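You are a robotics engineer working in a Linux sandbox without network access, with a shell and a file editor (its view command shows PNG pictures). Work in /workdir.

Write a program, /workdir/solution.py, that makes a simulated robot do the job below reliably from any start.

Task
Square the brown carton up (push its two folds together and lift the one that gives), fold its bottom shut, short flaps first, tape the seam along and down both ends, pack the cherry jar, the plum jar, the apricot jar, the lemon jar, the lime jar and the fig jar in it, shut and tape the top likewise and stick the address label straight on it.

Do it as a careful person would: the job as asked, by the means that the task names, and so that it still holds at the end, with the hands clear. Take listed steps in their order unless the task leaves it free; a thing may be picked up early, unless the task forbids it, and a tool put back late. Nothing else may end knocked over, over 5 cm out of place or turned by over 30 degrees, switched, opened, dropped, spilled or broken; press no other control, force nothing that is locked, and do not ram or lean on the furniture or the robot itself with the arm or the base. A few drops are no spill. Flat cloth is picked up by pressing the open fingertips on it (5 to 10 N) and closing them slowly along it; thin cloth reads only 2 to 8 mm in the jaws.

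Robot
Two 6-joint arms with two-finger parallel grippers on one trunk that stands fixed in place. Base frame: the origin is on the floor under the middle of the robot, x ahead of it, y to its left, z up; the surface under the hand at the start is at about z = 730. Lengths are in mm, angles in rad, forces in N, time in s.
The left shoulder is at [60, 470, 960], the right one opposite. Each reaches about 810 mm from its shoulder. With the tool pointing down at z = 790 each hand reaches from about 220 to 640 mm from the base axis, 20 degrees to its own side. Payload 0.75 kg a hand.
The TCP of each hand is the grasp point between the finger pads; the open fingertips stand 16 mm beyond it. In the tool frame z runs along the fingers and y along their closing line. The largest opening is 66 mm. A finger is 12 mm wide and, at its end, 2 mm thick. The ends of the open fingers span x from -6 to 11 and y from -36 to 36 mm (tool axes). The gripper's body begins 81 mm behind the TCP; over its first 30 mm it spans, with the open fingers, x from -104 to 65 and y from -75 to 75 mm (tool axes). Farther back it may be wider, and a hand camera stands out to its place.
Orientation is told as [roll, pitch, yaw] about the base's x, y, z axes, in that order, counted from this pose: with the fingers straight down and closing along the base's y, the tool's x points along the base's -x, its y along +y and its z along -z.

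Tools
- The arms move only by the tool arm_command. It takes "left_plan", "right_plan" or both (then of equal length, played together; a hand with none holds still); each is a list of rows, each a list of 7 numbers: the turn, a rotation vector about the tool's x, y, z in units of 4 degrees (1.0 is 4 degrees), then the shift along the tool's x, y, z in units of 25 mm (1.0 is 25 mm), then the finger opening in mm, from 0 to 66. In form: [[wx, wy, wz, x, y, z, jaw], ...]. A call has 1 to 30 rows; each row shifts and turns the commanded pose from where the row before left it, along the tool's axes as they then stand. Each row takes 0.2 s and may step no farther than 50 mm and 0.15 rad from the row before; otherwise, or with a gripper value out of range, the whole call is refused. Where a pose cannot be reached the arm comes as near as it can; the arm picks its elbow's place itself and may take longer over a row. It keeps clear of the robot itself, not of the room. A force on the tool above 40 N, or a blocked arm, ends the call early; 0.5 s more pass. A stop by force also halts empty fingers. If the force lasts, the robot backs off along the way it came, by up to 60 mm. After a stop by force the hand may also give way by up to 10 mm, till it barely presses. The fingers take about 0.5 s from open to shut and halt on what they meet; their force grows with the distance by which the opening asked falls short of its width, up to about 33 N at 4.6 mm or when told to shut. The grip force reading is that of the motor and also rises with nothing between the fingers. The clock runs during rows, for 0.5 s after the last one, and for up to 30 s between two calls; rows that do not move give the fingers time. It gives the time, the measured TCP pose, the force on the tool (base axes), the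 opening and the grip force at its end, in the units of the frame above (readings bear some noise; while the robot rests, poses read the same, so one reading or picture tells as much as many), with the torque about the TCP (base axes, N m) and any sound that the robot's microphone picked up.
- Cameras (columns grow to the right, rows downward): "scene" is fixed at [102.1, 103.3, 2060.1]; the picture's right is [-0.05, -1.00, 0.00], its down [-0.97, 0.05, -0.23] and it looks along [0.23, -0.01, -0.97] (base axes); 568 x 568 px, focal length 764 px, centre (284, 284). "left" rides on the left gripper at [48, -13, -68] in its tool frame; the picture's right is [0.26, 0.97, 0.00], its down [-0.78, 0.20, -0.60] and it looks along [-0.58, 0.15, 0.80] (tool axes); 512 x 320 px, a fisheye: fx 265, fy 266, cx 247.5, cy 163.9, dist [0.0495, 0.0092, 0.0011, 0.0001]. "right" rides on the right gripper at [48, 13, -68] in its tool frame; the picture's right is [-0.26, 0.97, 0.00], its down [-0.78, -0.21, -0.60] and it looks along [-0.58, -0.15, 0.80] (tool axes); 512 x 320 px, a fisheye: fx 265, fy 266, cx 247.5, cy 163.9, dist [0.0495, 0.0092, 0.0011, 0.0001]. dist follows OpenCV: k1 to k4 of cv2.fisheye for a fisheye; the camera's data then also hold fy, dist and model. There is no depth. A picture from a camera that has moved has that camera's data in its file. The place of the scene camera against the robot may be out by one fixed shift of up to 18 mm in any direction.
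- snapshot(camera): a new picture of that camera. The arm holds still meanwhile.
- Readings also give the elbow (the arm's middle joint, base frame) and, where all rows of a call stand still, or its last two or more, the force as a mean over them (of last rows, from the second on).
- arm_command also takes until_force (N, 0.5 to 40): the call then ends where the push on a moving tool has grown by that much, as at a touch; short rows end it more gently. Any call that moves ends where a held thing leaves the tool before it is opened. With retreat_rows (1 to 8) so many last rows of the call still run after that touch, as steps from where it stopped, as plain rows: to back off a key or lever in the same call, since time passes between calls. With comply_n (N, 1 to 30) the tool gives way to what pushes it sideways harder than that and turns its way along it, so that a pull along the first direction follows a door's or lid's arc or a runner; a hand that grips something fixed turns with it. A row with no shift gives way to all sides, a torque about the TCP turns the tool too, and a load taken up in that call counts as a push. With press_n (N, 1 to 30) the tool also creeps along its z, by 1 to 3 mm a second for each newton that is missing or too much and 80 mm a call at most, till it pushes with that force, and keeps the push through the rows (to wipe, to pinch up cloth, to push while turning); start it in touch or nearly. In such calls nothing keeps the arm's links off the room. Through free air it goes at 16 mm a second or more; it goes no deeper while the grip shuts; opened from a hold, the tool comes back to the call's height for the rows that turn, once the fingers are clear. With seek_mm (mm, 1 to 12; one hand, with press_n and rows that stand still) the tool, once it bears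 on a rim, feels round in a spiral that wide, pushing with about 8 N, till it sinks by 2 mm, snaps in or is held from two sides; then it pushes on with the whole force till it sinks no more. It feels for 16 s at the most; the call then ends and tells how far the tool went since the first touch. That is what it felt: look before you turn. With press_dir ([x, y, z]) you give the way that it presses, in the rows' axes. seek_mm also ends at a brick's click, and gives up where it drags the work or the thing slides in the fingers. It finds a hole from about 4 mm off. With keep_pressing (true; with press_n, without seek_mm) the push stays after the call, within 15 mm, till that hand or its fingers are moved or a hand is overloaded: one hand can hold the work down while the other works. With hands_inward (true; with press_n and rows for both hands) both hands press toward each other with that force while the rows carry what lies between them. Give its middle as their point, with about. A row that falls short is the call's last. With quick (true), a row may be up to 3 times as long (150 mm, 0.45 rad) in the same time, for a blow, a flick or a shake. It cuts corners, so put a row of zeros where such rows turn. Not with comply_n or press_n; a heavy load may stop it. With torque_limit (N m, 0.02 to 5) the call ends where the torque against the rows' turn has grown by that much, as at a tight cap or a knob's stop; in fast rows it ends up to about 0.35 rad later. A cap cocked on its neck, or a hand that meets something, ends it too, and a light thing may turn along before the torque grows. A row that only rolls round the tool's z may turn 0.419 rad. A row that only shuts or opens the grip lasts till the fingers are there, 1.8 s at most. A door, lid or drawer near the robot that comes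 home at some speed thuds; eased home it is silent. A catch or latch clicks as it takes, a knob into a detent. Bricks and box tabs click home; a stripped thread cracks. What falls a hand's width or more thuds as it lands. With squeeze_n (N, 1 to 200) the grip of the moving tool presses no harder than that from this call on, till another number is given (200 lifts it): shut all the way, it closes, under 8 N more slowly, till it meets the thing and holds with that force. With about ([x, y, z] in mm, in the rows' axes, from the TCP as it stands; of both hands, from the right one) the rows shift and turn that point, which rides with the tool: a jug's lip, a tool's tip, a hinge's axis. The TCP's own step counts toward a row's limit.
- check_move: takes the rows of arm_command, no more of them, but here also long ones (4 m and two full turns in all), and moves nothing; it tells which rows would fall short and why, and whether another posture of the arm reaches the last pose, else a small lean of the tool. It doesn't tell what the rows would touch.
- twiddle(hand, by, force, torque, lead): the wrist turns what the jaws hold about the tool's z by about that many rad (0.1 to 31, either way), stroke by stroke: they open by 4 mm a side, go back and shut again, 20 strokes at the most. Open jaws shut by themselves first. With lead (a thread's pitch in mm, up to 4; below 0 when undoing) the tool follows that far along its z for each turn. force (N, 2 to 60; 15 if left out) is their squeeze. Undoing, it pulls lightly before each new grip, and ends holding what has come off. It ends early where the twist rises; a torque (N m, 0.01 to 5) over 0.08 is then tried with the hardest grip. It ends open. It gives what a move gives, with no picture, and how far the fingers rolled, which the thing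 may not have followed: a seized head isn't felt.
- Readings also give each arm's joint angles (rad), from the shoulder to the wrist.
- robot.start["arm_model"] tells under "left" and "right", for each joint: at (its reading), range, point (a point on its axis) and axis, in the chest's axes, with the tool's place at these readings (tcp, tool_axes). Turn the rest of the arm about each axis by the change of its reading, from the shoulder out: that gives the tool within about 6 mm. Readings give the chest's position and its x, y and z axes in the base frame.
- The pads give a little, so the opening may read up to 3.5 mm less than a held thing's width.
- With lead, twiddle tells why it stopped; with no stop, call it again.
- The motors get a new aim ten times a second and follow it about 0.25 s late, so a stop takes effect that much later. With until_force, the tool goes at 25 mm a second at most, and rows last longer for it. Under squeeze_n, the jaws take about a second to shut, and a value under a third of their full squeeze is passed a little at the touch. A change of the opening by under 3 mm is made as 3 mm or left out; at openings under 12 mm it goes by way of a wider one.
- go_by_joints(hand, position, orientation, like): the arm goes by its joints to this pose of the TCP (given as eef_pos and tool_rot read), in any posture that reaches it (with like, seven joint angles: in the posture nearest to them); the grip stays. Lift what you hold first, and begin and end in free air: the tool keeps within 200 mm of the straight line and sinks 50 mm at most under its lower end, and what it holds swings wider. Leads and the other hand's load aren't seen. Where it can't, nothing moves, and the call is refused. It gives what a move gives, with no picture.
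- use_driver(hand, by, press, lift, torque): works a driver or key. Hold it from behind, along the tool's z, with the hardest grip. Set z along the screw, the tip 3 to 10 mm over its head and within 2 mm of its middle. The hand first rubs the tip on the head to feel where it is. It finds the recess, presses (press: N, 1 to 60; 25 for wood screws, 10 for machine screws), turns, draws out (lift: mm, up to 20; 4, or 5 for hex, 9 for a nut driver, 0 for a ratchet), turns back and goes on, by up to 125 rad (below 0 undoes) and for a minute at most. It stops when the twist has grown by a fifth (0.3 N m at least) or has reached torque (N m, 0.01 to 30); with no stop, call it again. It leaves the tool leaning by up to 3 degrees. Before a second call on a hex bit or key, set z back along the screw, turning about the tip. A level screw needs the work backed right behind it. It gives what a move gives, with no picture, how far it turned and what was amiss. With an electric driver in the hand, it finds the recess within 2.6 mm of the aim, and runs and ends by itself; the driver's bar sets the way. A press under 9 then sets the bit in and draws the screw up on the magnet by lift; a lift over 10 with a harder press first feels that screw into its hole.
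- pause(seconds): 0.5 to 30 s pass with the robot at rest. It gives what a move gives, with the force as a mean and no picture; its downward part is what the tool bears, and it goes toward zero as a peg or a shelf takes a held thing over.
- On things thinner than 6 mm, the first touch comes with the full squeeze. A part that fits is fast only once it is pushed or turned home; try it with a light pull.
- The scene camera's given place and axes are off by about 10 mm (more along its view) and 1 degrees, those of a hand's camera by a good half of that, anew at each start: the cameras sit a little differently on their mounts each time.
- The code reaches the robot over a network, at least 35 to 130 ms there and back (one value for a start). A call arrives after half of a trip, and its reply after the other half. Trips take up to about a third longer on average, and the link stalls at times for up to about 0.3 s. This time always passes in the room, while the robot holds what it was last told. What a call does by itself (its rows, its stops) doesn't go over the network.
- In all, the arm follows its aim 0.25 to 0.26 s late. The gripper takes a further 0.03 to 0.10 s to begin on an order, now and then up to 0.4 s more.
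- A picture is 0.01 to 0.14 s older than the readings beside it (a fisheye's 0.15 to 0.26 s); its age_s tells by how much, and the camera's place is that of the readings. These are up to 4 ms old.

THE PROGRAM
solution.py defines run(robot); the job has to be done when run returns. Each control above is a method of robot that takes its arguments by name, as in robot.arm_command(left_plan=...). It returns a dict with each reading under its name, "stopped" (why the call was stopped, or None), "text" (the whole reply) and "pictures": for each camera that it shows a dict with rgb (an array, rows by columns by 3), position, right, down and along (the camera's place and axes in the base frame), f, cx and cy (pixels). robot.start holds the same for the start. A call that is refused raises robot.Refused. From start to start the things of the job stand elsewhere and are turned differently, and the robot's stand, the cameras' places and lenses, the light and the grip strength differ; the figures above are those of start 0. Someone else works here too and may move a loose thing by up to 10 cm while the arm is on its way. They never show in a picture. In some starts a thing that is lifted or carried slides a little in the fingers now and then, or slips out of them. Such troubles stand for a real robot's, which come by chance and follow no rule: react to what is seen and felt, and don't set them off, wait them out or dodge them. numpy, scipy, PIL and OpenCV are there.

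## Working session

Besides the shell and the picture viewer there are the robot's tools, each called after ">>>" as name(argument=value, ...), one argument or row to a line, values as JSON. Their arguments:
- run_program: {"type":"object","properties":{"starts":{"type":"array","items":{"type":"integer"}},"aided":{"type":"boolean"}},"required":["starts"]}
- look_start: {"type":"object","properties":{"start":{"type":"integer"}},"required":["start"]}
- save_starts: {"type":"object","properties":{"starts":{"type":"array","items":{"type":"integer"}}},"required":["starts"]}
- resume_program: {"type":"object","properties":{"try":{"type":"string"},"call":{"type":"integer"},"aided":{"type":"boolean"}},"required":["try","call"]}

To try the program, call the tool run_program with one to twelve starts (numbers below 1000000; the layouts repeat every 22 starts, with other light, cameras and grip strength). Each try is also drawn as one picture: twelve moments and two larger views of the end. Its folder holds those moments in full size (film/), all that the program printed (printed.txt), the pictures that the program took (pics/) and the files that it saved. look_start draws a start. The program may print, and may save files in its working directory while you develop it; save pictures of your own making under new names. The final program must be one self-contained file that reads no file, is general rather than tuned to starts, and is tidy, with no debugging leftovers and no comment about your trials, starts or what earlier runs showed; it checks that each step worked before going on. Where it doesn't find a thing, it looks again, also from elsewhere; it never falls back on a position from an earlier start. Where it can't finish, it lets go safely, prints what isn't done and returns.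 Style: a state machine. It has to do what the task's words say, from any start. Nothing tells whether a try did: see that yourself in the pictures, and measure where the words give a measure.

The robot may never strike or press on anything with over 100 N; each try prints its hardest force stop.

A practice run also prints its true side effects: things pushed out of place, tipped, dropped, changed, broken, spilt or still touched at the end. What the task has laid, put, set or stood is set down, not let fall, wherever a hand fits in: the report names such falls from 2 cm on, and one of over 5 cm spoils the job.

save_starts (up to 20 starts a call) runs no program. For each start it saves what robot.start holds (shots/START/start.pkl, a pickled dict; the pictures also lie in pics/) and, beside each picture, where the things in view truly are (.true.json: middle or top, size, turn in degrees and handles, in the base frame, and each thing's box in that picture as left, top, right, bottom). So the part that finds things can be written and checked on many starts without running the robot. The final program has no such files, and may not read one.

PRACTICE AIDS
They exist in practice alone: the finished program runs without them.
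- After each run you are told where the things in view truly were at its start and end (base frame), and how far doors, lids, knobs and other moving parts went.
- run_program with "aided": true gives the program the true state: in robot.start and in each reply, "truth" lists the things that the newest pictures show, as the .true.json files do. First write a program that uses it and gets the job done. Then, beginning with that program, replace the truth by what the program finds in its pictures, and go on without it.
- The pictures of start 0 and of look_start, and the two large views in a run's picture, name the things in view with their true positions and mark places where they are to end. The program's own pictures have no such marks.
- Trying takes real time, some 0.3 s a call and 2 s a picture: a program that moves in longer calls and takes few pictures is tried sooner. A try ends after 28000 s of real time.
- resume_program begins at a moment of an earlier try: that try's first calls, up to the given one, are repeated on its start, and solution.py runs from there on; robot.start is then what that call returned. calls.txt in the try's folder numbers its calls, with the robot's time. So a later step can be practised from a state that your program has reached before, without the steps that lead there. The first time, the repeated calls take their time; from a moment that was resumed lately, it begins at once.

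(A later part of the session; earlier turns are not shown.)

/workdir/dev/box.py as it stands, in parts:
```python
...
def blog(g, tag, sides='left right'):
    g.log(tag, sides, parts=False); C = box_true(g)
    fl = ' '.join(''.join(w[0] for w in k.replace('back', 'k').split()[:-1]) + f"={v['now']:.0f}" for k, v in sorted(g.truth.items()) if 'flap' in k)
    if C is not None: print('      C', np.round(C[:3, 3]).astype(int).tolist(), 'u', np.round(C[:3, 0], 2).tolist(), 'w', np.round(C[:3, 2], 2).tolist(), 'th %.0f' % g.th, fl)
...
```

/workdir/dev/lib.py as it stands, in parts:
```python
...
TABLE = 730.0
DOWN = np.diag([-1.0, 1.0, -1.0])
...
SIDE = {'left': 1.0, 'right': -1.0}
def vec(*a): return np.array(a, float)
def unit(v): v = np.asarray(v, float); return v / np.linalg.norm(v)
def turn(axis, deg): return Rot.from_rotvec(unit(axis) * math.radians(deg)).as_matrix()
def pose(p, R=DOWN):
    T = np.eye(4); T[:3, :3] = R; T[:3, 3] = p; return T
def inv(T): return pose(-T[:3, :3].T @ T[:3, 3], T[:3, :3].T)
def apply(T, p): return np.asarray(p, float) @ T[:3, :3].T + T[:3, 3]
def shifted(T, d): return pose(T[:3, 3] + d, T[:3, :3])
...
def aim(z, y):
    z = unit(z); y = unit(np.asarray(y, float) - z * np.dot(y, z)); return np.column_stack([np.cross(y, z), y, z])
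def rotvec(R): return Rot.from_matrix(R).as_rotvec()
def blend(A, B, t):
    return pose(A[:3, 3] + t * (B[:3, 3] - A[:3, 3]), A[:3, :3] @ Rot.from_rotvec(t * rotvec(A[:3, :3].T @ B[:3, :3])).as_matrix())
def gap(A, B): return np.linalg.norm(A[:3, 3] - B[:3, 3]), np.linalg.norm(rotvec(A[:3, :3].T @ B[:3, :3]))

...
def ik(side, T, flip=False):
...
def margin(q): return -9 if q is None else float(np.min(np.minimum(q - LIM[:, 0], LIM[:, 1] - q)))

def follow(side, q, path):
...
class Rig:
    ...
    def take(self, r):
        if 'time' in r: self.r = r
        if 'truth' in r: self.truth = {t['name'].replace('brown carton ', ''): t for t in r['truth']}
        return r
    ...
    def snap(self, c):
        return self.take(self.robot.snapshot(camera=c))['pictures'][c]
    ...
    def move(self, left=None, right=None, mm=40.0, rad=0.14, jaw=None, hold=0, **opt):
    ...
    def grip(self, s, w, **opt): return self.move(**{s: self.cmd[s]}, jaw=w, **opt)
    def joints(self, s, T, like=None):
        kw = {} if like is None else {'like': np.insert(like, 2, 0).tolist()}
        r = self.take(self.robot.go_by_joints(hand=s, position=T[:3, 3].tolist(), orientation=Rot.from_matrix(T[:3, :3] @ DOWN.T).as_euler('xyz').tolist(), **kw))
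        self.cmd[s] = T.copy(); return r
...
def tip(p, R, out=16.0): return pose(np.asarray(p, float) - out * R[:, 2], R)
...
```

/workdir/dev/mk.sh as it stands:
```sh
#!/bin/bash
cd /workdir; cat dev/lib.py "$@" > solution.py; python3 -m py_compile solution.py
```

>>> resume_program(
  try="014_start0",
  call=23,
  aided=true,
)

```text
start 0: the program ran to its end; ended at 62 s after 17 calls; force stops 0; side effects: none; picture: runs/016_start0/film.png
truly, at the start (base frame, mm): cherry jar middle [352.0, -91.0, 753.0], turned 42.0 degrees; brown carton inside top [357.0, 255.0, 808.0], turned -90.0 degrees; plum jar middle [296.0, -181.0, 753.0], turned 144.0 degrees; apricot jar middle [512.0, -121.0, 753.0], turned -179.0 degrees; lemon jar middle [577.0, 97.0, 753.0], turned -28.0 degrees; lime jar middle [504.0, -38.0, 753.0], turned -81.0 degrees; fig jar middle [438.0, -191.0, 753.0], turned 176.0 degrees; address label middle [624.0, -114.0, 805.0], turned -76.0 degrees; brown carton back wall middle [406.0, 105.0, 741.0], turned to 178.0 degrees (shut 90.0, open 0.0); brown carton back bottom flap middle [312.0, 105.0, 741.0], turned to 0.0 degrees (shut 90.0, open 0.0); brown carton right wall middle [406.0, 75.0, 734.0], turned to 2.0 degrees (shut 90.0, open 0.0); brown carton right bottom flap middle [316.0, 75.0, 734.0], turned to -0.0 degrees (shut 90.0, open 0.0); brown carton back top flap middle [500.0, 105.0, 741.0], turned to 0.0 degrees (shut 90.0, open 0.0); brown carton left wall middle [407.0, 285.0, 738.0], turned to 2.0 degrees (shut 90.0, open 0.0); brown carton front bottom flap middle [313.0, 255.0, 732.0], turned to 0.0 degrees (shut 90.0, open 0.0); brown carton left bottom flap middle [317.0, 285.0, 738.0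], turned to 0.0 degrees (shut 90.0, open 0.0)
truly, at the end (base frame, mm): brown carton middle [418.0, 132.0, 732.0], turned -90.0 degrees; cherry jar middle [352.0, -91.0, 753.0], turned 42.0 degrees; brown carton inside top [368.0, 132.0, 808.0], turned -90.0 degrees; plum jar middle [296.0, -181.0, 753.0], turned 144.0 degrees; apricot jar middle [512.0, -121.0, 753.0], turned -179.0 degrees; lemon jar middle [577.0, 97.0, 753.0], turned -28.0 degrees; lime jar middle [504.0, -38.0, 753.0], turned -81.0 degrees; fig jar middle [438.0, -191.0, 753.0], turned 176.0 degrees; address label middle [624.0, -114.0, 805.0], turned -76.0 degrees; brown carton back bottom flap middle [324.0, 115.0, 885.0], turned to 0.1 degrees (shut 90.0, open 0.0); brown carton left bottom flap middle [328.0, 230.0, 808.0], turned to 0.7 degrees (shut 90.0, open 0.0); brown carton back wall middle [418.0, 115.0, 885.0], turned to 96.3 degrees (shut 90.0, open 0.0); brown carton left wall middle [418.0, 230.0, 808.0], turned to 83.7 degrees (shut 90.0, open 0.0); brown carton back top flap middle [511.0, 115.0, 885.0], turned to 0.0 degrees (shut 90.0, open 0.0); brown carton left top flap middle [508.0, 230.0, 808.0], turned to -0.0 degrees (shut 90.0, open 0.0); growing cup middle [295.0, -335.0, 752.0], turned -90.0 degrees
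truly, parts that move: brown carton back wall turns from 90 (shut) to 0 (open) degrees: 178 at the start, 92.4 to 178 on the way, 96.3 at the end; brown carton back bottom flap turns from 90 (shut) to 0 (open) degrees: 0 at the start, 0 to 0.1 on the way, 0.1 at the end; brown carton right wall turns from 90 (shut) to 0 (open) degrees: 2 at the start, 2 to 87.6 on the way, 83.7 at the end; brown carton right bottom flap turns from 90 (shut) to 0 (open) degrees: -0 at the start, -0 to 0.6 on the way, 0.6 at the end; brown carton back top flap turns from 90 (shut) to 0 (open) degrees: 0 at the start, 0 to 0 on the way, 0 at the end; brown carton left wall turns from 90 (shut) to 0 (open) degrees: 2 at the start, 2 to 87.6 on the way, 83.7 at the end; brown carton front bottom flap turns from 90 (shut) to 0 (open) degrees: 0 at the start, 0 to 0 on the way, 0 at the end; brown carton left bottom flap turns from 90 (shut) to 0 (open) degrees: 0 at the start, 0 to 0.7 on the way, 0.7 at the end
, 0.01] th 88 kb=0 kt=0 fb=0 lb=-0 lt=-0 rb=-0 rt=-0
  note: ["left hand out of reach, approached as far as the arm can: row 1 (row 1: the arm would meet the robot's body; short by 13.0 mm and 0.0 rad)", "right hand out of reach, approached as far as the arm can: row 1 (row 1: the arm would meet the robot's body; short by 12.0 mm and 0.0 rad)"]
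[46] in | L [259, 239, 846] e[0, 0, 0] 0.0d F[0, -2, 2] g50 | R [250, 33, 842] e[0, 0, 0] 0.0d F[-3, 0, 3] g50
      C [402, 131, 808] u [0.03, 1.0, 0.0] w [1.0, -0.03, 0.0] th 88 kb=0 fb=0 lb=-0 rb=-0
  note: ["left hand out of reach, approached as far as the arm can: row 1 (row 1: the arm would meet the robot's body; short by 27.0 mm and 0.017 rad)", "right hand out of reach, approached as far as the arm can: row 1 (row 1: the arm would meet the robot's body; short by 27.0 mm and 0.017 rad)"]
[48] pinched | L [259, 240, 846] e[0, 0, 0] 0.0d F[0, -1, 2] g0 | R [250, 34, 842] e[0, 0, 0] 0.0d F[-2, -4, 4] g0
      C [402, 131, 808] u [0.03, 1.0, 0.0] w [1.0, -0.03, 0.0] th 88 kb=0 fb=0 lb=-0 rb=-0
[51] turn | L [278, 215, 924] e[-2, 3, -14] 2.6d F[0, 0, -4] g0 | R [278, -2, 915] e[2, -4, -22] 2.1d F[0, 0, -3] g0
      C [418, 123, 808] u [0.0, 1.0, -0.0] w [1.0, -0.0, 0.0] th 84 kb=0 fb=0 lb=1 rb=1
[53] turn | L [288, 186, 990] e[0, 0, -4] 0.8d F[-5, 5, -2] g0 | R [287, -26, 990] e[1, -2, -4] 0.4d F[-5, -8, -2] g0
      C [418, 123, 809] u [0.0, 1.0, -0.0] w [1.0, -0.0, 0.01] th 84 kb=0 kt=0 lb=1 rb=1
[55] turn | L [310, 159, 988] e[0, -1, -4] 1.2d F[-6, 6, -1] g0 | R [312, -52, 988] e[2, -2, -4] 0.3d F[-7, -9, -2] g0
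      C [418, 123, 809] u [0.0, 1.0, -0.0] w [1.0, -0.0, 0.01] th 84 kb=0 kt=0 lb=1 rb=1
[57] down | L [310, 158, 964] e[0, -2, 0] 0.8d F[1, -2, 2] g0 | R [313, -50, 962] e[3, 0, -2] 0.5d F[2, 2, 3] g0
      C [418, 123, 809] u [0.0, 1.0, -0.0] w [1.0, -0.0, 0.01] th 84 kb=0 kt=0 lb=1 rb=1
[58] open | L [311, 158, 963] e[1, -2, -1] 0.8d F[0, 0, 2] g40 | R [313, -51, 961] e[3, -1, -3] 0.3d F[0, 0, 1] g40
      C [418, 123, 809] u [0.0, 1.0, -0.0] w [1.0, -0.0, 0.01] th 84 kb=0 kt=0 lb=1 rb=1
[60] up | L [311, 159, 1004] e[1, -1, -20] 3.1d F[0, 0, -3] g40 | R [305, -50, 996] e[5, 0, -18] 1.7d F[-2, -2, -3] g40
      C [418, 123, 809] u [0.0, 1.0, -0.0] w [1.0, -0.0, 0.01] th 84 kb=0 kt=0 lb=1 rb=1
[62] away | L [301, 276, 1043] e[1, -4, -7] 2.3d F[4, -4, 2] g40 | R [303, -197, 1040] e[3, 3, -10] 1.3d F[4, 4, 2] g40
      C [418, 124, 809] u [-0.0, 1.0, -0.01] w [1.0, 0.0, 0.01] th 84 kb=0 kt=0 lb=1 lt=-0
```

View /workdir/runs/015_start0/film.png

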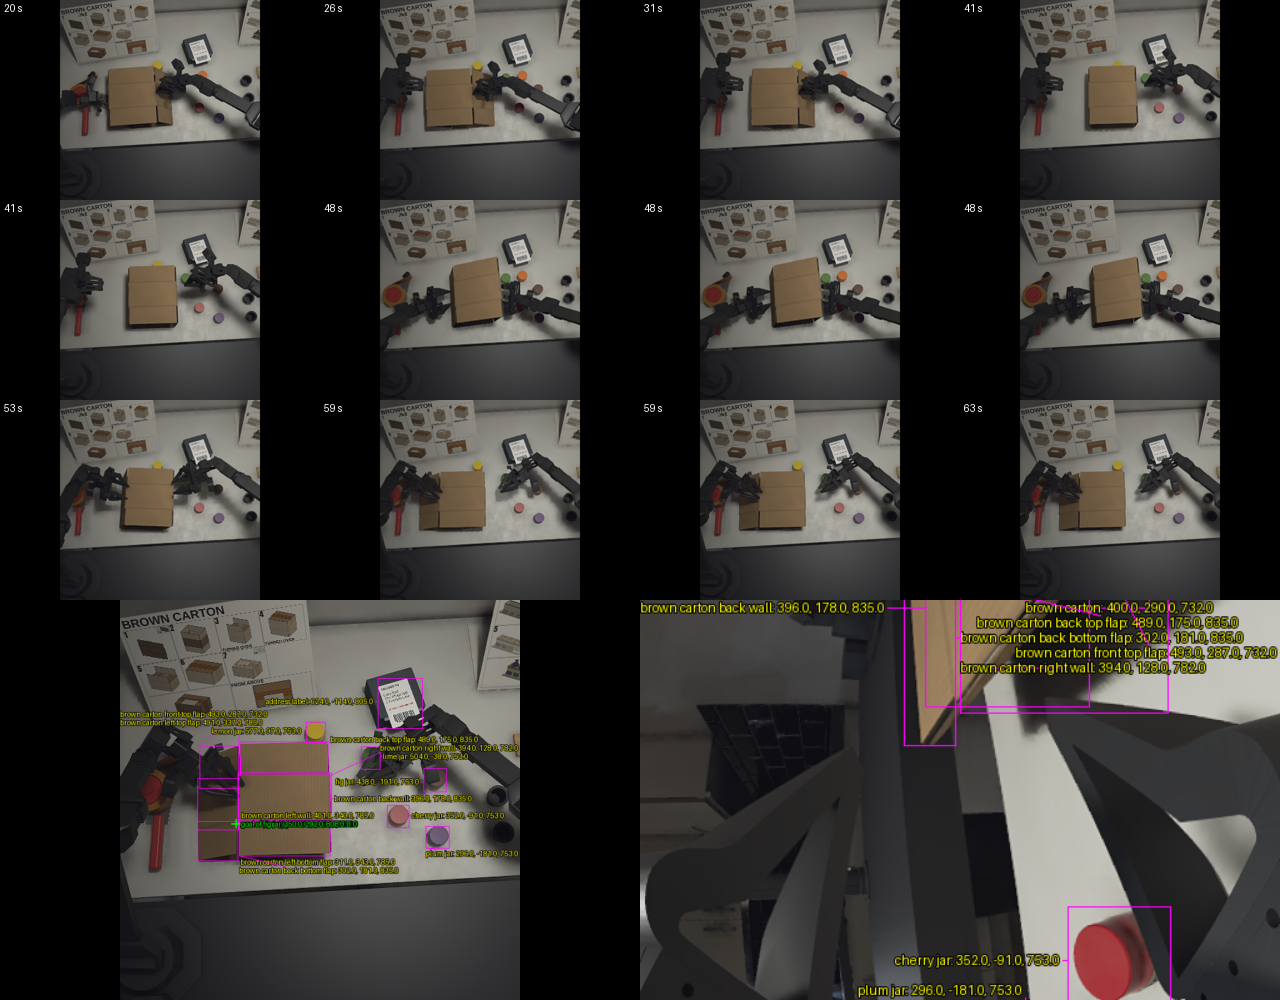

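```bash
cd /workdir; cat > dev/e10.py <<'E'
def flap_hold(C, az=35, roll=1, u=20, w=-110, pitch=8):
    R = C[:3, :3]; a = math.radians(az)
    z = turn(R[:, 0], pitch) @ R @ vec(-math.sin(a), 0, math.cos(a))
    return pose(apply(C, vec(u, 74.5, w)), aim(z, roll * turn(R[:, 0], pitch) @ R[:, 1]))
def stand_path(C0, c1, u1, **kw):
    u = C0[:3, 0]; c0 = C0[:3, 3]; P = []
    for t in np.linspace(0, 1, 13)[1:]:
        a = t * math.pi / 2
        c = c0 + (c1 - c0) * t * t; c[2] = TABLE + 76 * math.cos(a) + 131 * math.sin(a) + 25 * min(1, 3 * t)
        uu = unit(u + (u1 - u) * t * t)
        P.append(flap_hold(pose(c, turn(uu, 90 * t) @ np.column_stack([uu, Z, np.cross(uu, Z)])), **kw))
    return P
def run(robot):
    g = Rig(robot); g.snap('scene'); blog(g, 'start')
    C = g.C; u = unit(C[:3, 0] * [1, 1, 0]); C0 = pose(C[:3, 3], np.column_stack([u, Z, np.cross(u, Z)]))
    g.move(right=pose([300, -250, 1000]))
    T = flap_hold(C0); B = shifted(T, -45 * T[:3, 2])
    g.grip('left', 45)
    g.joints('left', shifted(B, 90 * Z), like=ik('left', shifted(B, 90 * Z)))
    g.move(left=B, mm=20, hold=1); blog(g, 'before', 'left'); g.snap('left')
    g.move(left=T, mm=15, hold=1); blog(g, 'in', 'left')
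    g.move(left=T, jaw=0, hold=4); blog(g, 'pinched', 'left'); g.snap('scene')
    P = stand_path(C0, vec(360, 130, 861), turn(Z, -30) @ Y)
    for a in (0, 4, 8):
        g.move(left=P[a:a + 4], mm=15, rad=0.07, hold=1); blog(g, 'turn', 'left')
    g.move(left=shifted(P[-1], -28 * Z), mm=8, hold=1); blog(g, 'down', 'left')
    g.move(left=g.cmd['left'], jaw=45, hold=3); blog(g, 'open', 'left'); g.snap('scene')
    g.move(left=shifted(g.cmd['left'], 70 * Z), mm=15); blog(g, 'up', 'left')
    g.move(left=pose([300, 330, 1060])); g.snap('scene'); blog(g, 'away', 'left')
E
python3 - <<'E'
exec(open('dev/lib.py').read()); exec(open('dev/box.py').read()); exec(open('dev/e10.py').read())
C0=pose([402,131,809],np.column_stack([Y,Z,X]))
for az in (20,35,50):
  for roll in (1,-1):
    T=flap_hold(C0,az,roll); P=stand_path(C0,vec(360,130,861),turn(Z,-30)@Y,az=az,roll=roll)
    for flip in (0,1):
        q=ik('left',T,flip); e,m=follow('left',q,P)
        print(az,roll,flip,np.round(T[:3,0],1),np.round(q,2),np.round(e,2),round(min(m,margin(q)),2))
E
```

```text
20 1 0 [ 0.3  0.9 -0. ] [ 1.39  0.46  2.45 -2.07  1.33  1.42] [ 0.63  0.68  0.81  0.37  1.74 -1.39] 0.45
20 1 1 [ 0.3  0.9 -0. ] [ 1.39  0.46  2.45  1.08 -1.33 -1.72] [ 0.95 -0.16  2.11  2.5  -0.48 -3.53] -0.48
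20 -1 0 [-0.3 -0.9  0. ] [ 1.39  0.46  2.45 -2.07  1.33 -1.72] [ 0.95 -0.16  2.11 -0.64  0.48 -3.53] -0.48
20 -1 1 [-0.3 -0.9  0. ] [ 1.39  0.46  2.45  1.08 -1.33  1.42] [ 0.77 -0.05  1.83  3.18 -0.75 -1.1 ] -0.13
35 1 0 [ 0.6  0.8 -0.1] [ 1.24  0.45  2.59 -2.51  1.37  1.59] [ 0.54  0.64  0.95 -2.53 -1.66  1.65] 0.18
35 1 1 [ 0.6  0.8 -0.1] [ 1.24  0.45  2.59  0.64 -1.37 -1.55] [ 0.54  0.64  0.95  0.62  1.66 -1.49] 0.46
35 -1 0 [-0.6 -0.8  0.1] [ 1.24  0.45  2.59 -2.51  1.37 -1.55] [ 0.54  0.64  0.95 -2.53 -1.66 -1.49] 0.18
35 -1 1 [-0.6 -0.8  0.1] [ 1.24  0.45  2.59  0.64 -1.37  1.59] [0.54 0.64 0.95 0.62 1.66 1.65] 0.46
50 1 0 [ 0.8  0.6 -0.1] [ 1.01  0.46  2.65 -3.01  1.45  1.67] [ 0.95  0.22  2.65 -3.09  1.13  1.76] -0.03
50 1 1 [ 0.8  0.6 -0.1] [ 1.01  0.46  2.65  0.13 -1.45 -1.47] [ 0.47  0.63  1.08 -2.28 -1.61  1.53] 0.22
50 -1 0 [-0.8 -0.6  0.1] [ 1.01  0.46  2.65 -3.01  1.45 -1.47] [ 0.95  0.22  2.65 -3.09  1.13 -1.38] -0.03
50 -1 1 [-0.8 -0.6  0.1] [ 1.01  0.46  2.65  0.13 -1.45  1.67] [ 0.62 -0.17  2.27 -1.57 -0.45  3.55] -0.5
```

```bash
cd /workdir; sed -i 's/az=35/az=20/' dev/e10.py; sh dev/mk.sh dev/box.py dev/e10.py
```

```text
(no output)
```

>>> resume_program(
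  try="014_start0",
  call=23,
  aided=true,
)

```text
start 0: the program ran to its end; ended at 69 s after 18 calls; force stops 0; side effects: none; picture: runs/017_start0/film.png
truly, at the start (base frame, mm): cherry jar middle [352.0, -91.0, 753.0], turned 42.0 degrees; brown carton inside top [357.0, 255.0, 808.0], turned -90.0 degrees; plum jar middle [296.0, -181.0, 753.0], turned 144.0 degrees; apricot jar middle [512.0, -121.0, 753.0], turned -179.0 degrees; lemon jar middle [577.0, 97.0, 753.0], turned -28.0 degrees; lime jar middle [504.0, -38.0, 753.0], turned -81.0 degrees; fig jar middle [438.0, -191.0, 753.0], turned 176.0 degrees; address label middle [624.0, -114.0, 805.0], turned -76.0 degrees; brown carton back wall middle [406.0, 105.0, 741.0], turned to 178.0 degrees (shut 90.0, open 0.0); brown carton back bottom flap middle [312.0, 105.0, 741.0], turned to 0.0 degrees (shut 90.0, open 0.0); brown carton right wall middle [406.0, 75.0, 734.0], turned to 2.0 degrees (shut 90.0, open 0.0); brown carton right bottom flap middle [316.0, 75.0, 734.0], turned to -0.0 degrees (shut 90.0, open 0.0); brown carton back top flap middle [500.0, 105.0, 741.0], turned to 0.0 degrees (shut 90.0, open 0.0); brown carton left wall middle [407.0, 285.0, 738.0], turned to 2.0 degrees (shut 90.0, open 0.0); brown carton front bottom flap middle [313.0, 255.0, 732.0], turned to 0.0 degrees (shut 90.0, open 0.0); brown carton left bottom flap middle [317.0, 285.0, 738.0], turned to 0.0 degrees (shut 90.0, open 0.0)
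truly, at the end (base frame, mm): brown carton middle [402.0, 134.0, 732.0], turned -92.0 degrees; cherry jar middle [352.0, -91.0, 753.0], turned 42.0 degrees; brown carton inside top [352.0, 135.0, 808.0], turned -92.0 degrees; plum jar middle [296.0, -181.0, 753.0], turned 144.0 degrees; apricot jar middle [512.0, -121.0, 753.0], turned -179.0 degrees; lemon jar middle [577.0, 97.0, 753.0], turned -28.0 degrees; lime jar middle [504.0, -38.0, 753.0], turned -81.0 degrees; fig jar middle [438.0, -191.0, 753.0], turned 176.0 degrees; address label middle [624.0, -114.0, 805.0], turned -76.0 degrees; brown carton back bottom flap middle [308.0, 130.0, 885.0], turned to 0.1 degrees (shut 90.0, open 0.0); brown carton left bottom flap middle [315.0, 240.0, 809.0], turned to -0.0 degrees (shut 90.0, open 0.0); growing cup middle [295.0, -335.0, 752.0], turned -90.0 degrees; brown carton back wall middle [401.0, 128.0, 885.0], turned to 92.4 degrees (shut 90.0, open 0.0); brown carton left wall middle [405.0, 238.0, 809.0], turned to 87.6 degrees (shut 90.0, open 0.0); growing cup middle [385.0, -335.0, 752.0], turned -90.0 degrees; chives name plate middle [280.0, -435.0, 754.0], turned -90.0 degrees
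truly, parts that move: brown carton back wall turns from 90 (shut) to 0 (open) degrees: 178 at the start, 92.4 to 178 on the way, 92.4 at the end; brown carton back bottom flap turns from 90 (shut) to 0 (open) degrees: 0 at the start, 0 to 0.1 on the way, 0.1 at the end; brown carton right wall turns from 90 (shut) to 0 (open) degrees: 2 at the start, 2 to 87.6 on the way, 87.6 at the end; brown carton right bottom flap turns from 90 (shut) to 0 (open) degrees: -0 at the start, -0 to -0 on the way, -0 at the end; brown carton back top flap turns from 90 (shut) to 0 (open) degrees: 0 at the start, 0 to 0 on the way, 0 at the end; brown carton left wall turns from 90 (shut) to 0 (open) degrees: 2 at the start, 2 to 87.6 on the way, 87.6 at the end; brown carton front bottom flap turns from 90 (shut) to 0 (open) degrees: 0 at the start, 0 to 0 on the way, 0 at the end; brown carton left bottom flap turns from 90 (shut) to 0 (open) degrees: 0 at the start, 0 to 0 on the way, -0 at the end
[41] start | L [400, 380, 995] e[0, 0, 0] 0.0d F[2, 0, -1] g0 | R [407, -15, 964] e[0, 0, 0] 0.0d F[5, 5, -1] g0
      C [402, 131, 810] u [0.03, 1.0, 0.0] w [1.0, -0.03, 0.0] th 88 kb=0 kt=0 lb=-0 lt=-0 rb=-0 rt=-0
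  note: ["left hand out of reach, approached as far as the arm can: row 5 (row 5: the arm would meet the robot's body; short by 11.0 mm and 0.0 rad)"]
[49] before | L [251, 173, 900] e[0, 0, 0] 0.0d F[0, 1, 3] g45
      C [402, 131, 810] u [0.03, 1.0, -0.0] w [1.0, -0.03, 0.01] th 88 kb=0 kt=0 fb=0 lb=-0 lt=-0 rb=-0
  note: ["left hand out of reach, approached as far as the arm can: row 1 (row 1: the arm would meet the robot's body; short by 12.0 mm and 0.0 rad)"]
[50] in | L [251, 173, 900] e[0, 0, 0] 0.0d F[-1, 1, 3] g45
      C [402, 131, 809] u [0.03, 1.0, 0.0] w [1.0, -0.03, 0.01] th 88 kb=0 kt=0 fb=0 lb=-0 rb=-0
  note: ["left hand out of reach, approached as far as the arm can: row 1 (row 1: the arm would meet the robot's body; short by 24.0 mm and 0.0 rad)"]
[51] pinched | L [251, 173, 900] e[0, 0, 0] 0.0d F[0, 1, 1] g0
      C [402, 131, 809] u [0.03, 1.0, 0.0] w [1.0, -0.03, 0.01] th 88 kb=0 kt=0 fb=0 lb=-0 rb=-0
[54] turn | L [340, 155, 990] e[-1, -1, -16] 1.9d F[0, 0, -3] g0
      C [402, 131, 809] u [0.03, 1.0, 0.0] w [1.0, -0.03, 0.01] th 88 kb=0 kt=0 lb=-0 rb=-0
[57] turn | L [395, 147, 1036] e[-2, -1, -3] 0.3d F[-5, 4, -3] g0
      C [402, 131, 809] u [0.03, 1.0, -0.0] w [1.0, -0.03, 0.01] th 88 kb=0 kt=0 lb=-0 lt=-0
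[60] turn | L [435, 110, 992] e[0, 0, -4] 0.3d F[-9, 7, -4] g0
      C [402, 131, 809] u [0.03, 1.0, 0.0] w [1.0, -0.03, 0.0] th 88 kb=0 kt=0 lt=-0 rt=-0
[62] down | L [436, 108, 967] e[1, -2, -1] 0.2d F[3, -2, 3] g0
      C [402, 131, 809] u [0.03, 1.0, 0.0] w [1.0, -0.03, 0.0] th 88 kb=0 kt=0 lt=-0 rt=-0
[64] open | L [436, 108, 965] e[1, -2, -3] 0.3d F[2, -1, 2] g45
      C [402, 131, 809] u [0.03, 1.0, 0.0] w [1.0, -0.03, 0.0] th 88 kb=0 kt=0 lt=-0 rt=-0
[66] up | L [435, 110, 1033] e[0, -1, -5] 0.3d F[-12, 8, -4] g45
      C [402, 131, 809] u [0.03, 1.0, 0.0] w [1.0, -0.03, 0.01] th 88 kb=0 kt=0 rt=-0
[69] away | L [305, 326, 1052] e[5, -4, -8] 0.9d F[6, -3, 2] g45
      C [402, 131, 809] u [0.03, 1.0, 0.0] w [1.0, -0.03, -0.0] th 88 kb=0 lb=-0
```

```bash
cd /workdir; cat > dev/e11.py <<'E'
import re
def row(A, B):
    D = inv(A) @ B
    return [*(np.degrees(rotvec(D[:3, :3])) / 4), *(D[:3, 3] / 25), 0]
def run(robot):
    g = Rig(robot); first = True
    for name, R in (('down', DOWN), ('down180', turn(Z, 170) @ DOWN), ('p45', turn(Y, -45) @ DOWN), ('h-20 roll0', turn(Z, -20) @ turn(Y, -85) @ DOWN), ('h-20 roll90', turn(Z, -20) @ turn(Y, -85) @ DOWN @ turn(Z, 90)), ('h-60 roll90', turn(Z, -60) @ turn(Y, -85) @ DOWN @ turn(Z, 90))):
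        for y in (150, 0, 280):
            out = []
            for x in (120, 180, 210, 240, 270, 300, 330, 360, 390):
                P = [g.cmd['left']] + [pose([x, y, 1020 - 10 * i], R) for i in range(29)]
                r = robot.check_move(left_plan=[row(a, b) for a, b in zip(P, P[1:])])
                m = re.search(r'row (\d+): ([^;]*); short by ([\d.]+)', r['text'])
                if first and m: print(r['text'][:900]); first = False
                out.append(f"{x}:" + ('-' if not m else f"{1020 - 10 * (int(m[1]) - 2) + float(m[3]):.0f}" + ('' if 'body' in m[2] else '?')))
            print(name, y, ' '.join(out))
E
sh dev/mk.sh dev/e11.py
```

```text
(no output)
```

>>> resume_program(
  try="014_start0",
  call=23,
)

```text
start 0: the program ran to its end; ended at 61 s after 162 calls; force stops 0; side effects: none; picture: runs/018_start0/film.png
truly, at the start (base frame, mm): cherry jar middle [352.0, -91.0, 753.0], turned 42.0 degrees; brown carton inside top [357.0, 255.0, 808.0], turned -90.0 degrees; plum jar middle [296.0, -181.0, 753.0], turned 144.0 degrees; apricot jar middle [512.0, -121.0, 753.0], turned -179.0 degrees; lemon jar middle [577.0, 97.0, 753.0], turned -28.0 degrees; lime jar middle [504.0, -38.0, 753.0], turned -81.0 degrees; fig jar middle [438.0, -191.0, 753.0], turned 176.0 degrees; address label middle [624.0, -114.0, 805.0], turned -76.0 degrees; brown carton back wall middle [406.0, 105.0, 741.0], turned to 178.0 degrees (shut 90.0, open 0.0); brown carton back bottom flap middle [312.0, 105.0, 741.0], turned to 0.0 degrees (shut 90.0, open 0.0); brown carton right wall middle [406.0, 75.0, 734.0], turned to 2.0 degrees (shut 90.0, open 0.0); brown carton right bottom flap middle [316.0, 75.0, 734.0], turned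 to -0.0 degrees (shut 90.0, open 0.0); brown carton back top flap middle [500.0, 105.0, 741.0], turned to 0.0 degrees (shut 90.0, open 0.0); brown carton left wall middle [407.0, 285.0, 738.0], turned to 2.0 degrees (shut 90.0, open 0.0); brown carton front bottom flap middle [313.0, 255.0, 732.0], turned to 0.0 degrees (shut 90.0, open 0.0); brown carton left bottom flap middle [317.0, 285.0, 738.0], turned to 0.0 degrees (shut 90.0, open 0.0)
truly, at the end (base frame, mm): cherry jar middle [352.0, -91.0, 753.0], turned 42.0 degrees; plum jar middle [296.0, -181.0, 753.0], turned 144.0 degrees; lemon jar middle [577.0, 97.0, 753.0], turned -28.0 degrees; lime jar middle [504.0, -38.0, 753.0], turned -81.0 degrees; fig jar middle [438.0, -191.0, 753.0], turned 176.0 degrees; address label middle [624.0, -114.0, 805.0], turned -76.0 degrees; brown carton back wall middle [401.0, 128.0, 885.0], turned to 92.4 degrees (shut 90.0, open 0.0); brown carton right wall middle [399.0, 24.0, 809.0], turned to 87.6 degrees (shut 90.0, open 0.0); brown carton right top flap middle [488.0, 22.0, 808.0], turned to -0.0 degrees (shut 90.0, open 0.0); brown carton back top flap middle [495.0, 125.0, 885.0], turned to 0.0 degrees (shut 90.0, open 0.0); brown carton right bottom flap middle [309.0, 27.0, 808.0], turned to -0.0 degrees (shut 90.0, open 0.0); brown carton back bottom flap middle [308.0, 130.0, 885.0], turned to 0.1 degrees (shut 90.0, open 0.0); brown carton left wall middle [405.0, 238.0, 809.0], turned to 87.6 degrees (shut 90.0, open 0.0); brown carton left bottom flap middle [315.0, 240.0, 809.0], turned to -0.0 degrees (shut 90.0, open 0.0); brown carton left top flap middle [495.0, 235.0, 809.0], turned to -0.0 degrees (shut 90.0, open 0.0); red tape gun middle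 [410.0, 503.0, 759.0], turned -4.0 degrees
truly, parts that move: brown carton back wall turns from 90 (shut) to 0 (open) degrees: 178 at the start, 92.4 to 178 on the way, 92.4 at the end; brown carton back bottom flap turns from 90 (shut) to 0 (open) degrees: 0 at the start, 0 to 0.1 on the way, 0.1 at the end; brown carton right wall turns from 90 (shut) to 0 (open) degrees: 2 at the start, 2 to 87.6 on the way, 87.6 at the end; brown carton right bottom flap turns from 90 (shut) to 0 (open) degrees: -0 at the start, -0 to -0 on the way, -0 at the end; brown carton back top flap turns from 90 (shut) to 0 (open) degrees: 0 at the start, 0 to 0 on the way, 0 at the end; brown carton left wall turns from 90 (shut) to 0 (open) degrees: 2 at the start, 2 to 87.6 on the way, 87.6 at the end; brown carton front bottom flap turns from 90 (shut) to 0 (open) degrees: 0 at the start, 0 to 0 on the way, 0 at the end; brown carton left bottom flap turns from 90 (shut) to 0 (open) degrees: 0 at the start, 0 to 0 on the way, -0 at the end
left hand would fall short: row 19, 20, 21, 22, 23, 24, 25, 26, 27, 28, 29 (row 19: the arm would meet the robot's body; short by 9.0 mm and 0.0 rad; no clear posture reaches the last pose from here)
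down 150 120:859 180:856 210:772 240:- 270:- 300:- 330:- 360:- 390:-
down 0 120:858 180:855 210:770 240:- 270:- 300:- 330:- 360:1045? 390:1064?
down 280 120:860 180:857 210:771 240:- 270:- 300:- 330:- 360:- 390:-
down180 150 120:1146? 180:1123? 210:1113? 240:1104? 270:1097? 300:1091? 330:1085? 360:1081? 390:1077?
down180 0 120:1195? 180:1174? 210:1165? 240:1156? 270:1148? 300:1142? 330:1136? 360:1131? 390:1127?
down180 280 120:1111? 180:1087? 210:1077? 240:1068? 270:1061? 300:1055? 330:1051? 360:1047? 390:1045?
p45 150 120:860 180:848 210:833 240:831 270:829 300:769 330:- 360:- 390:-
p45 0 120:861 180:848 210:832 240:831 270:828 300:765 330:- 360:- 390:-
p45 280 120:1044 180:848 210:834 240:833 270:830 300:764 330:- 360:- 390:-
h-20 roll0 150 120:1084 180:901 210:900 240:898 270:867 300:865 330:861 360:842 390:801?
h-20 roll0 0 120:901 180:900 210:898 240:898 270:869 300:869 330:862 360:848 390:764
h-20 roll0 280 120:1108 180:1056 210:938? 240:940? 270:939? 300:937? 330:932? 360:930? 390:922?
h-20 roll90 150 120:1082 180:912 210:911 240:910 270:909 300:867 330:861 360:842 390:-
h-20 roll90 0 120:913 180:911 210:910 240:910 270:907 300:869 330:862 360:850 390:768
h-20 roll90 280 120:1105 180:1055 210:912 240:911 270:909 300:867 330:865 360:846 390:-
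h-60 roll90 150 120:912 180:911 210:910 240:1011? 270:1043? 300:1056? 330:1064? 360:1072? 390:1077?
h-60 roll90 0 120:912 180:910 210:910 240:906 270:858 300:857 330:1027? 360:1046? 390:1056?
h-60 roll90 280 120:1112 180:1057 210:1058? 240:1068? 270:1072? 300:1070? 330:1075? 360:1073? 390:1071?
```

```bash
cd /workdir
python3 - <<'E'
s=open('/workdir/dev/e10.py').read()
s=s.replace("P.append(flap_hold(pose(c, turn(uu, 90 * t) @ np.column_stack([uu, Z, np.cross(uu, Z)])), **kw))","P.append(flap_hold(pose(c, turn(uu, 90 * t) @ np.column_stack([uu, Z, np.cross(uu, Z)])), pitch=19 - 14 * t, **kw))")
s=s.replace("T = flap_hold(C0); B = shifted(T, -45 * T[:3, 2])","T = shifted(flap_hold(C0, pitch=19), 5 * Z); B = shifted(T, -40 * T[:3, 2] - 6 * Z)").replace("az=20","az=24")
open('/workdir/dev/e10.py','w').write(s)
exec(open('dev/lib.py').read()); exec(open('dev/box.py').read()); exec(s)
C0=pose([402,131,809],np.column_stack([Y,Z,X]))
T=flap_hold(C0,pitch=19); P=stand_path(C0,vec(360,130,861),turn(Z,-30)@Y); q=ik('left',T)
for p in P: q,m=follow('left',q,[p]); print(np.round(q,2))
E
sh dev/mk.sh dev/box.py dev/e10.py
```

```text
[ 1.25  0.11  2.48 -2.06  0.84  1.24]
[ 1.17 -0.04  2.42 -1.86  0.61  0.96]
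[ 1.07 -0.14  2.32 -1.46  0.43  0.5 ]
[ 0.97 -0.18  2.21 -0.82  0.38 -0.18]
[ 0.88 -0.16  2.09 -0.28  0.46 -0.73]
[ 0.79 -0.12  1.96  0.03  0.6  -1.05]
[ 0.72 -0.04  1.82  0.2   0.77 -1.23]
[ 0.66  0.05  1.67  0.3   0.95 -1.34]
[ 0.62  0.17  1.51  0.36  1.12 -1.4 ]
[ 0.6   0.3   1.34  0.39  1.29 -1.43]
[ 0.6   0.45  1.15  0.41  1.46 -1.45]
[ 0.61  0.62  0.93  0.43  1.64 -1.45]
```

>>> resume_program(
  try="014_start0",
  call=23,
  aided=true,
)

```text
start 0: the program ran to its end; ended at 69 s after 18 calls; force stops 0; side effects: none; picture: runs/019_start0/film.png
truly, at the start (base frame, mm): cherry jar middle [352.0, -91.0, 753.0], turned 42.0 degrees; brown carton inside top [357.0, 255.0, 808.0], turned -90.0 degrees; plum jar middle [296.0, -181.0, 753.0], turned 144.0 degrees; apricot jar middle [512.0, -121.0, 753.0], turned -179.0 degrees; lemon jar middle [577.0, 97.0, 753.0], turned -28.0 degrees; lime jar middle [504.0, -38.0, 753.0], turned -81.0 degrees; fig jar middle [438.0, -191.0, 753.0], turned 176.0 degrees; address label middle [624.0, -114.0, 805.0], turned -76.0 degrees; brown carton back wall middle [406.0, 105.0, 741.0], turned to 178.0 degrees (shut 90.0, open 0.0); brown carton back bottom flap middle [312.0, 105.0, 741.0], turned to 0.0 degrees (shut 90.0, open 0.0); brown carton right wall middle [406.0, 75.0, 734.0], turned to 2.0 degrees (shut 90.0, open 0.0); brown carton right bottom flap middle [316.0, 75.0, 734.0], turned to -0.0 degrees (shut 90.0, open 0.0); brown carton back top flap middle [500.0, 105.0, 741.0], turned to 0.0 degrees (shut 90.0, open 0.0); brown carton left wall middle [407.0, 285.0, 738.0], turned to 2.0 degrees (shut 90.0, open 0.0); brown carton front bottom flap middle [313.0, 255.0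, 732.0], turned to 0.0 degrees (shut 90.0, open 0.0); brown carton left bottom flap middle [317.0, 285.0, 738.0], turned to 0.0 degrees (shut 90.0, open 0.0)
truly, at the end (base frame, mm): brown carton middle [305.0, 193.0, 861.0], turned -126.0 degrees; cherry jar middle [352.0, -91.0, 753.0], turned 42.0 degrees; brown carton inside top [367.0, 148.0, 911.0], turned -126.0 degrees; plum jar middle [296.0, -181.0, 753.0], turned 144.0 degrees; apricot jar middle [512.0, -121.0, 753.0], turned -179.0 degrees; lemon jar middle [577.0, 97.0, 753.0], turned -28.0 degrees; lime jar middle [504.0, -38.0, 753.0], turned -81.0 degrees; fig jar middle [438.0, -191.0, 753.0], turned 176.0 degrees; address label middle [624.0, -114.0, 805.0], turned -76.0 degrees; brown carton front bottom flap middle [305.0, 193.0, 955.0], turned to 0.1 degrees (shut 90.0, open 0.0); brown carton left bottom flap middle [422.0, 225.0, 951.0], turned to -0.0 degrees (shut 90.0, open 0.0); brown carton left wall middle [422.0, 225.0, 861.0], turned to 80.6 degrees (shut 90.0, open 0.0); growing cup middle [295.0, -335.0, 752.0], turned -90.0 degrees; growing cup middle [385.0, -335.0, 752.0], turned -90.0 degrees; brown carton back bottom flap middle [414.0, 83.0, 955.0], turned to -1.9 degrees (shut 90.0, open 0.0); brown carton right bottom flap middle [295.0, 53.0, 951.0], turned to -0.0 degrees (shut 90.0, open 0.0)
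truly, parts that move: brown carton back wall turns from 90 (shut) to 0 (open) degrees: 178 at the start, 92.4 to 178 on the way, 99.4 at the end; brown carton back bottom flap turns from 90 (shut) to 0 (open) degrees: 0 at the start, -13.4 to 0.4 on the way, -1.9 at the end; brown carton right wall turns from 90 (shut) to 0 (open) degrees: 2 at the start, 2 to 87.6 on the way, 80.6 at the end; brown carton right bottom flap turns from 90 (shut) to 0 (open) degrees: -0 at the start, -0 to -0 on the way, -0 at the end; brown carton back top flap turns from 90 (shut) to 0 (open) degrees: 0 at the start, 0 to 0 on the way, 0 at the end; brown carton left wall turns from 90 (shut) to 0 (open) degrees: 2 at the start, 2 to 87.6 on the way, 80.6 at the end; brown carton front bottom flap turns from 90 (shut) to 0 (open) degrees: 0 at the start, 0 to 0.1 on the way, 0.1 at the end; brown carton left bottom flap turns from 90 (shut) to 0 (open) degrees: 0 at the start, 0 to 0 on the way, -0 at the end
[41] start | L [400, 380, 995] e[0, 0, 0] 0.0d F[2, 0, -1] g0 | R [407, -15, 964] e[0, 0, 0] 0.0d F[5, 5, -1] g0
      C [402, 131, 810] u [0.03, 1.0, 0.0] w [1.0, -0.03, 0.0] th 88 kb=0 kt=0 lb=-0 lt=-0 rb=-0 rt=-0
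[49] before | L [258, 172, 896] e[0, 0, 1] 0.4d F[0, -1, 4] g45
      C [403, 131, 810] u [0.03, 1.0, 0.0] w [1.0, -0.03, 0.01] th 87 kb=0 kt=0 fb=0 lb=-0 lt=-0 rb=-0
[51] in | L [291, 158, 888] e[-2, 4, -1] 0.8d F[-1, 4, 2] g45
      C [402, 131, 809] u [0.03, 1.0, 0.0] w [1.0, -0.03, 0.01] th 87 kb=0 kt=0 fb=0 lb=-0 rb=-0
[52] pinched | L [292, 152, 896] e[0, -2, 6] 1.6d F[-1, 1, 9] g4
      C [403, 128, 809] u [0.04, 1.0, 0.0] w [1.0, -0.04, 0.01] th 85 kb=-10 kt=0 fb=0 lb=-0 rb=-0
[55] turn | L [338, 157, 989] e[-3, 1, -17] 2.4d F[0, 0, -3] g3
      C [397, 141, 859] u [0.13, 0.99, 0.08] w [0.9, -0.09, -0.43] th 82 kb=-13 fb=0 lb=-0 rb=-0
[58] turn | L [395, 148, 1032] e[-2, 1, -7] 1.1d F[-6, 4, -4] g2
      C [371, 144, 895] u [0.35, 0.94, 0.03] w [0.44, -0.13, -0.89] th 81 kb=-5 fb=0 lb=-0 rb=-0
[60] turn | L [434, 112, 989] e[0, 2, -7] 0.9d F[-8, 6, -4] g2
      C [361, 141, 875] u [0.59, 0.81, -0.02] w [0.03, -0.05, -1.0] th 81 kb=-5 fb=0 lb=-0 rb=-0
[62] down | L [433, 106, 972] e[-1, -4, 4] 0.6d F[5, -5, 16] g2
      C [360, 138, 862] u [0.59, 0.81, -0.0] w [-0.0, 0.0, -1.0] th 81 kb=-2 fb=0 lb=-0 rb=-0
[64] open | L [434, 109, 964] e[-1, -1, -4] 0.4d F[2, -2, 4] g45
      C [359, 139, 861] u [0.59, 0.81, -0.0] w [0.0, -0.0, -1.0] th 81 kb=-2 fb=0 lb=-0 rb=-0
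[65] up | L [434, 111, 1031] e[-1, 1, -7] 0.9d F[-10, 6, -3] g45
      C [359, 139, 861] u [0.59, 0.81, -0.0] w [0.0, -0.0, -1.0] th 81 kb=-2 fb=0 lb=-0 rb=-0
[69] away | L [303, 327, 1053] e[3, -3, -7] 1.1d F[6, -3, 2] g45
      C [358, 140, 861] u [0.59, 0.81, 0.0] w [-0.0, 0.0, -1.0] th 81 kb=-2 fb=0 lb=-0 rb=-0
```

```bash
cd /workdir; tail -2 runs/019_start0/calls.txt
cat >> dev/box.py <<'E'
def dense(path, mm=30, rad=0.1):
    out = [path[0]]
    for B in path[1:]:
        A = out[-1]; d, a = gap(A, B); k = max(1, math.ceil(max(d / mm, a / rad)))
        out += [blend(A, B, (j + 1) / k) for j in range(k)]
    return out
def goto(g, side, path):
    q, m = follow(side, g.q(side), dense([g.cmd[side]] + path))
    if m > 0.1: return g.move(**{side: path[0]})
    best = max((ik(side, path[0], f) for f in (False, True)), key=lambda q: -9 if q is None else min(margin(q), follow(side, q, dense(path))[1]))
    print('  by joints', side, np.round(best, 2), round(follow(side, best, dense(path))[1], 2))
    return g.joints(side, path[0], like=best)
def up_frame(C):
    a = unit(C[:3, 0] * [1, 1, 0]); a = a if a[1] > 0 else -a
    return pose(C[:3, 3] + 56 * Z, np.column_stack([a, np.cross(Z, a), Z]))
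def flap_tip(F, n, half, dz, ang, r=55, lean=45, side=0):
    t = math.radians(ang); l = math.radians(lean)
    p = F[:3, 3] + n * (half - r * math.sin(t)) + Z * (dz + r * math.cos(t)) + side * np.cross(Z, n)
    return tip(p, aim(-n * math.sin(l) - Z * math.cos(l), np.cross(Z, n) * -1))
E
cat > dev/e12.py <<'E'
def run(robot):
    g = Rig(robot); g.snap('scene'); blog(g, 'start')
    F = up_frame(g.C); a = F[:3, 0]
    g.jaw = {'left': 0, 'right': 0}
    def at(s, ang): return flap_tip(F, SIDE[s] * a, 105, -4, ang)
    for s in SIDE:
        print(s, np.round(at(s, 0)[:3, 0], 2))
        goto(g, s, [shifted(at(s, -35), 70 * Z), at(s, -35), at(s, 45), at(s, 125)])
    cur = -35
    g.move(left=at('left', cur), right=at('right', cur), mm=20)
    for ang in (30, 60, 90, 30, 110, 130, 20):
        A = np.linspace(cur, ang, 5)[1:]; cur = ang
        g.move(left=[at('left', x) for x in A], right=[at('right', x) for x in A], mm=10, hold=1); blog(g, f'{ang}')
        if ang in (90, 130): g.snap('scene')
    g.move(left=shifted(at('left', -10), 70 * Z), right=shifted(at('right', -10), 70 * Z)); g.snap('scene'); blog(g, 'up')
    g.take(robot.pause(seconds=10)); blog(g, 'later')
E
sh dev/mk.sh dev/box.py dev/e12.py
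```

```text
40 69.1 s arm_command
41 69.3 s snapshot
```

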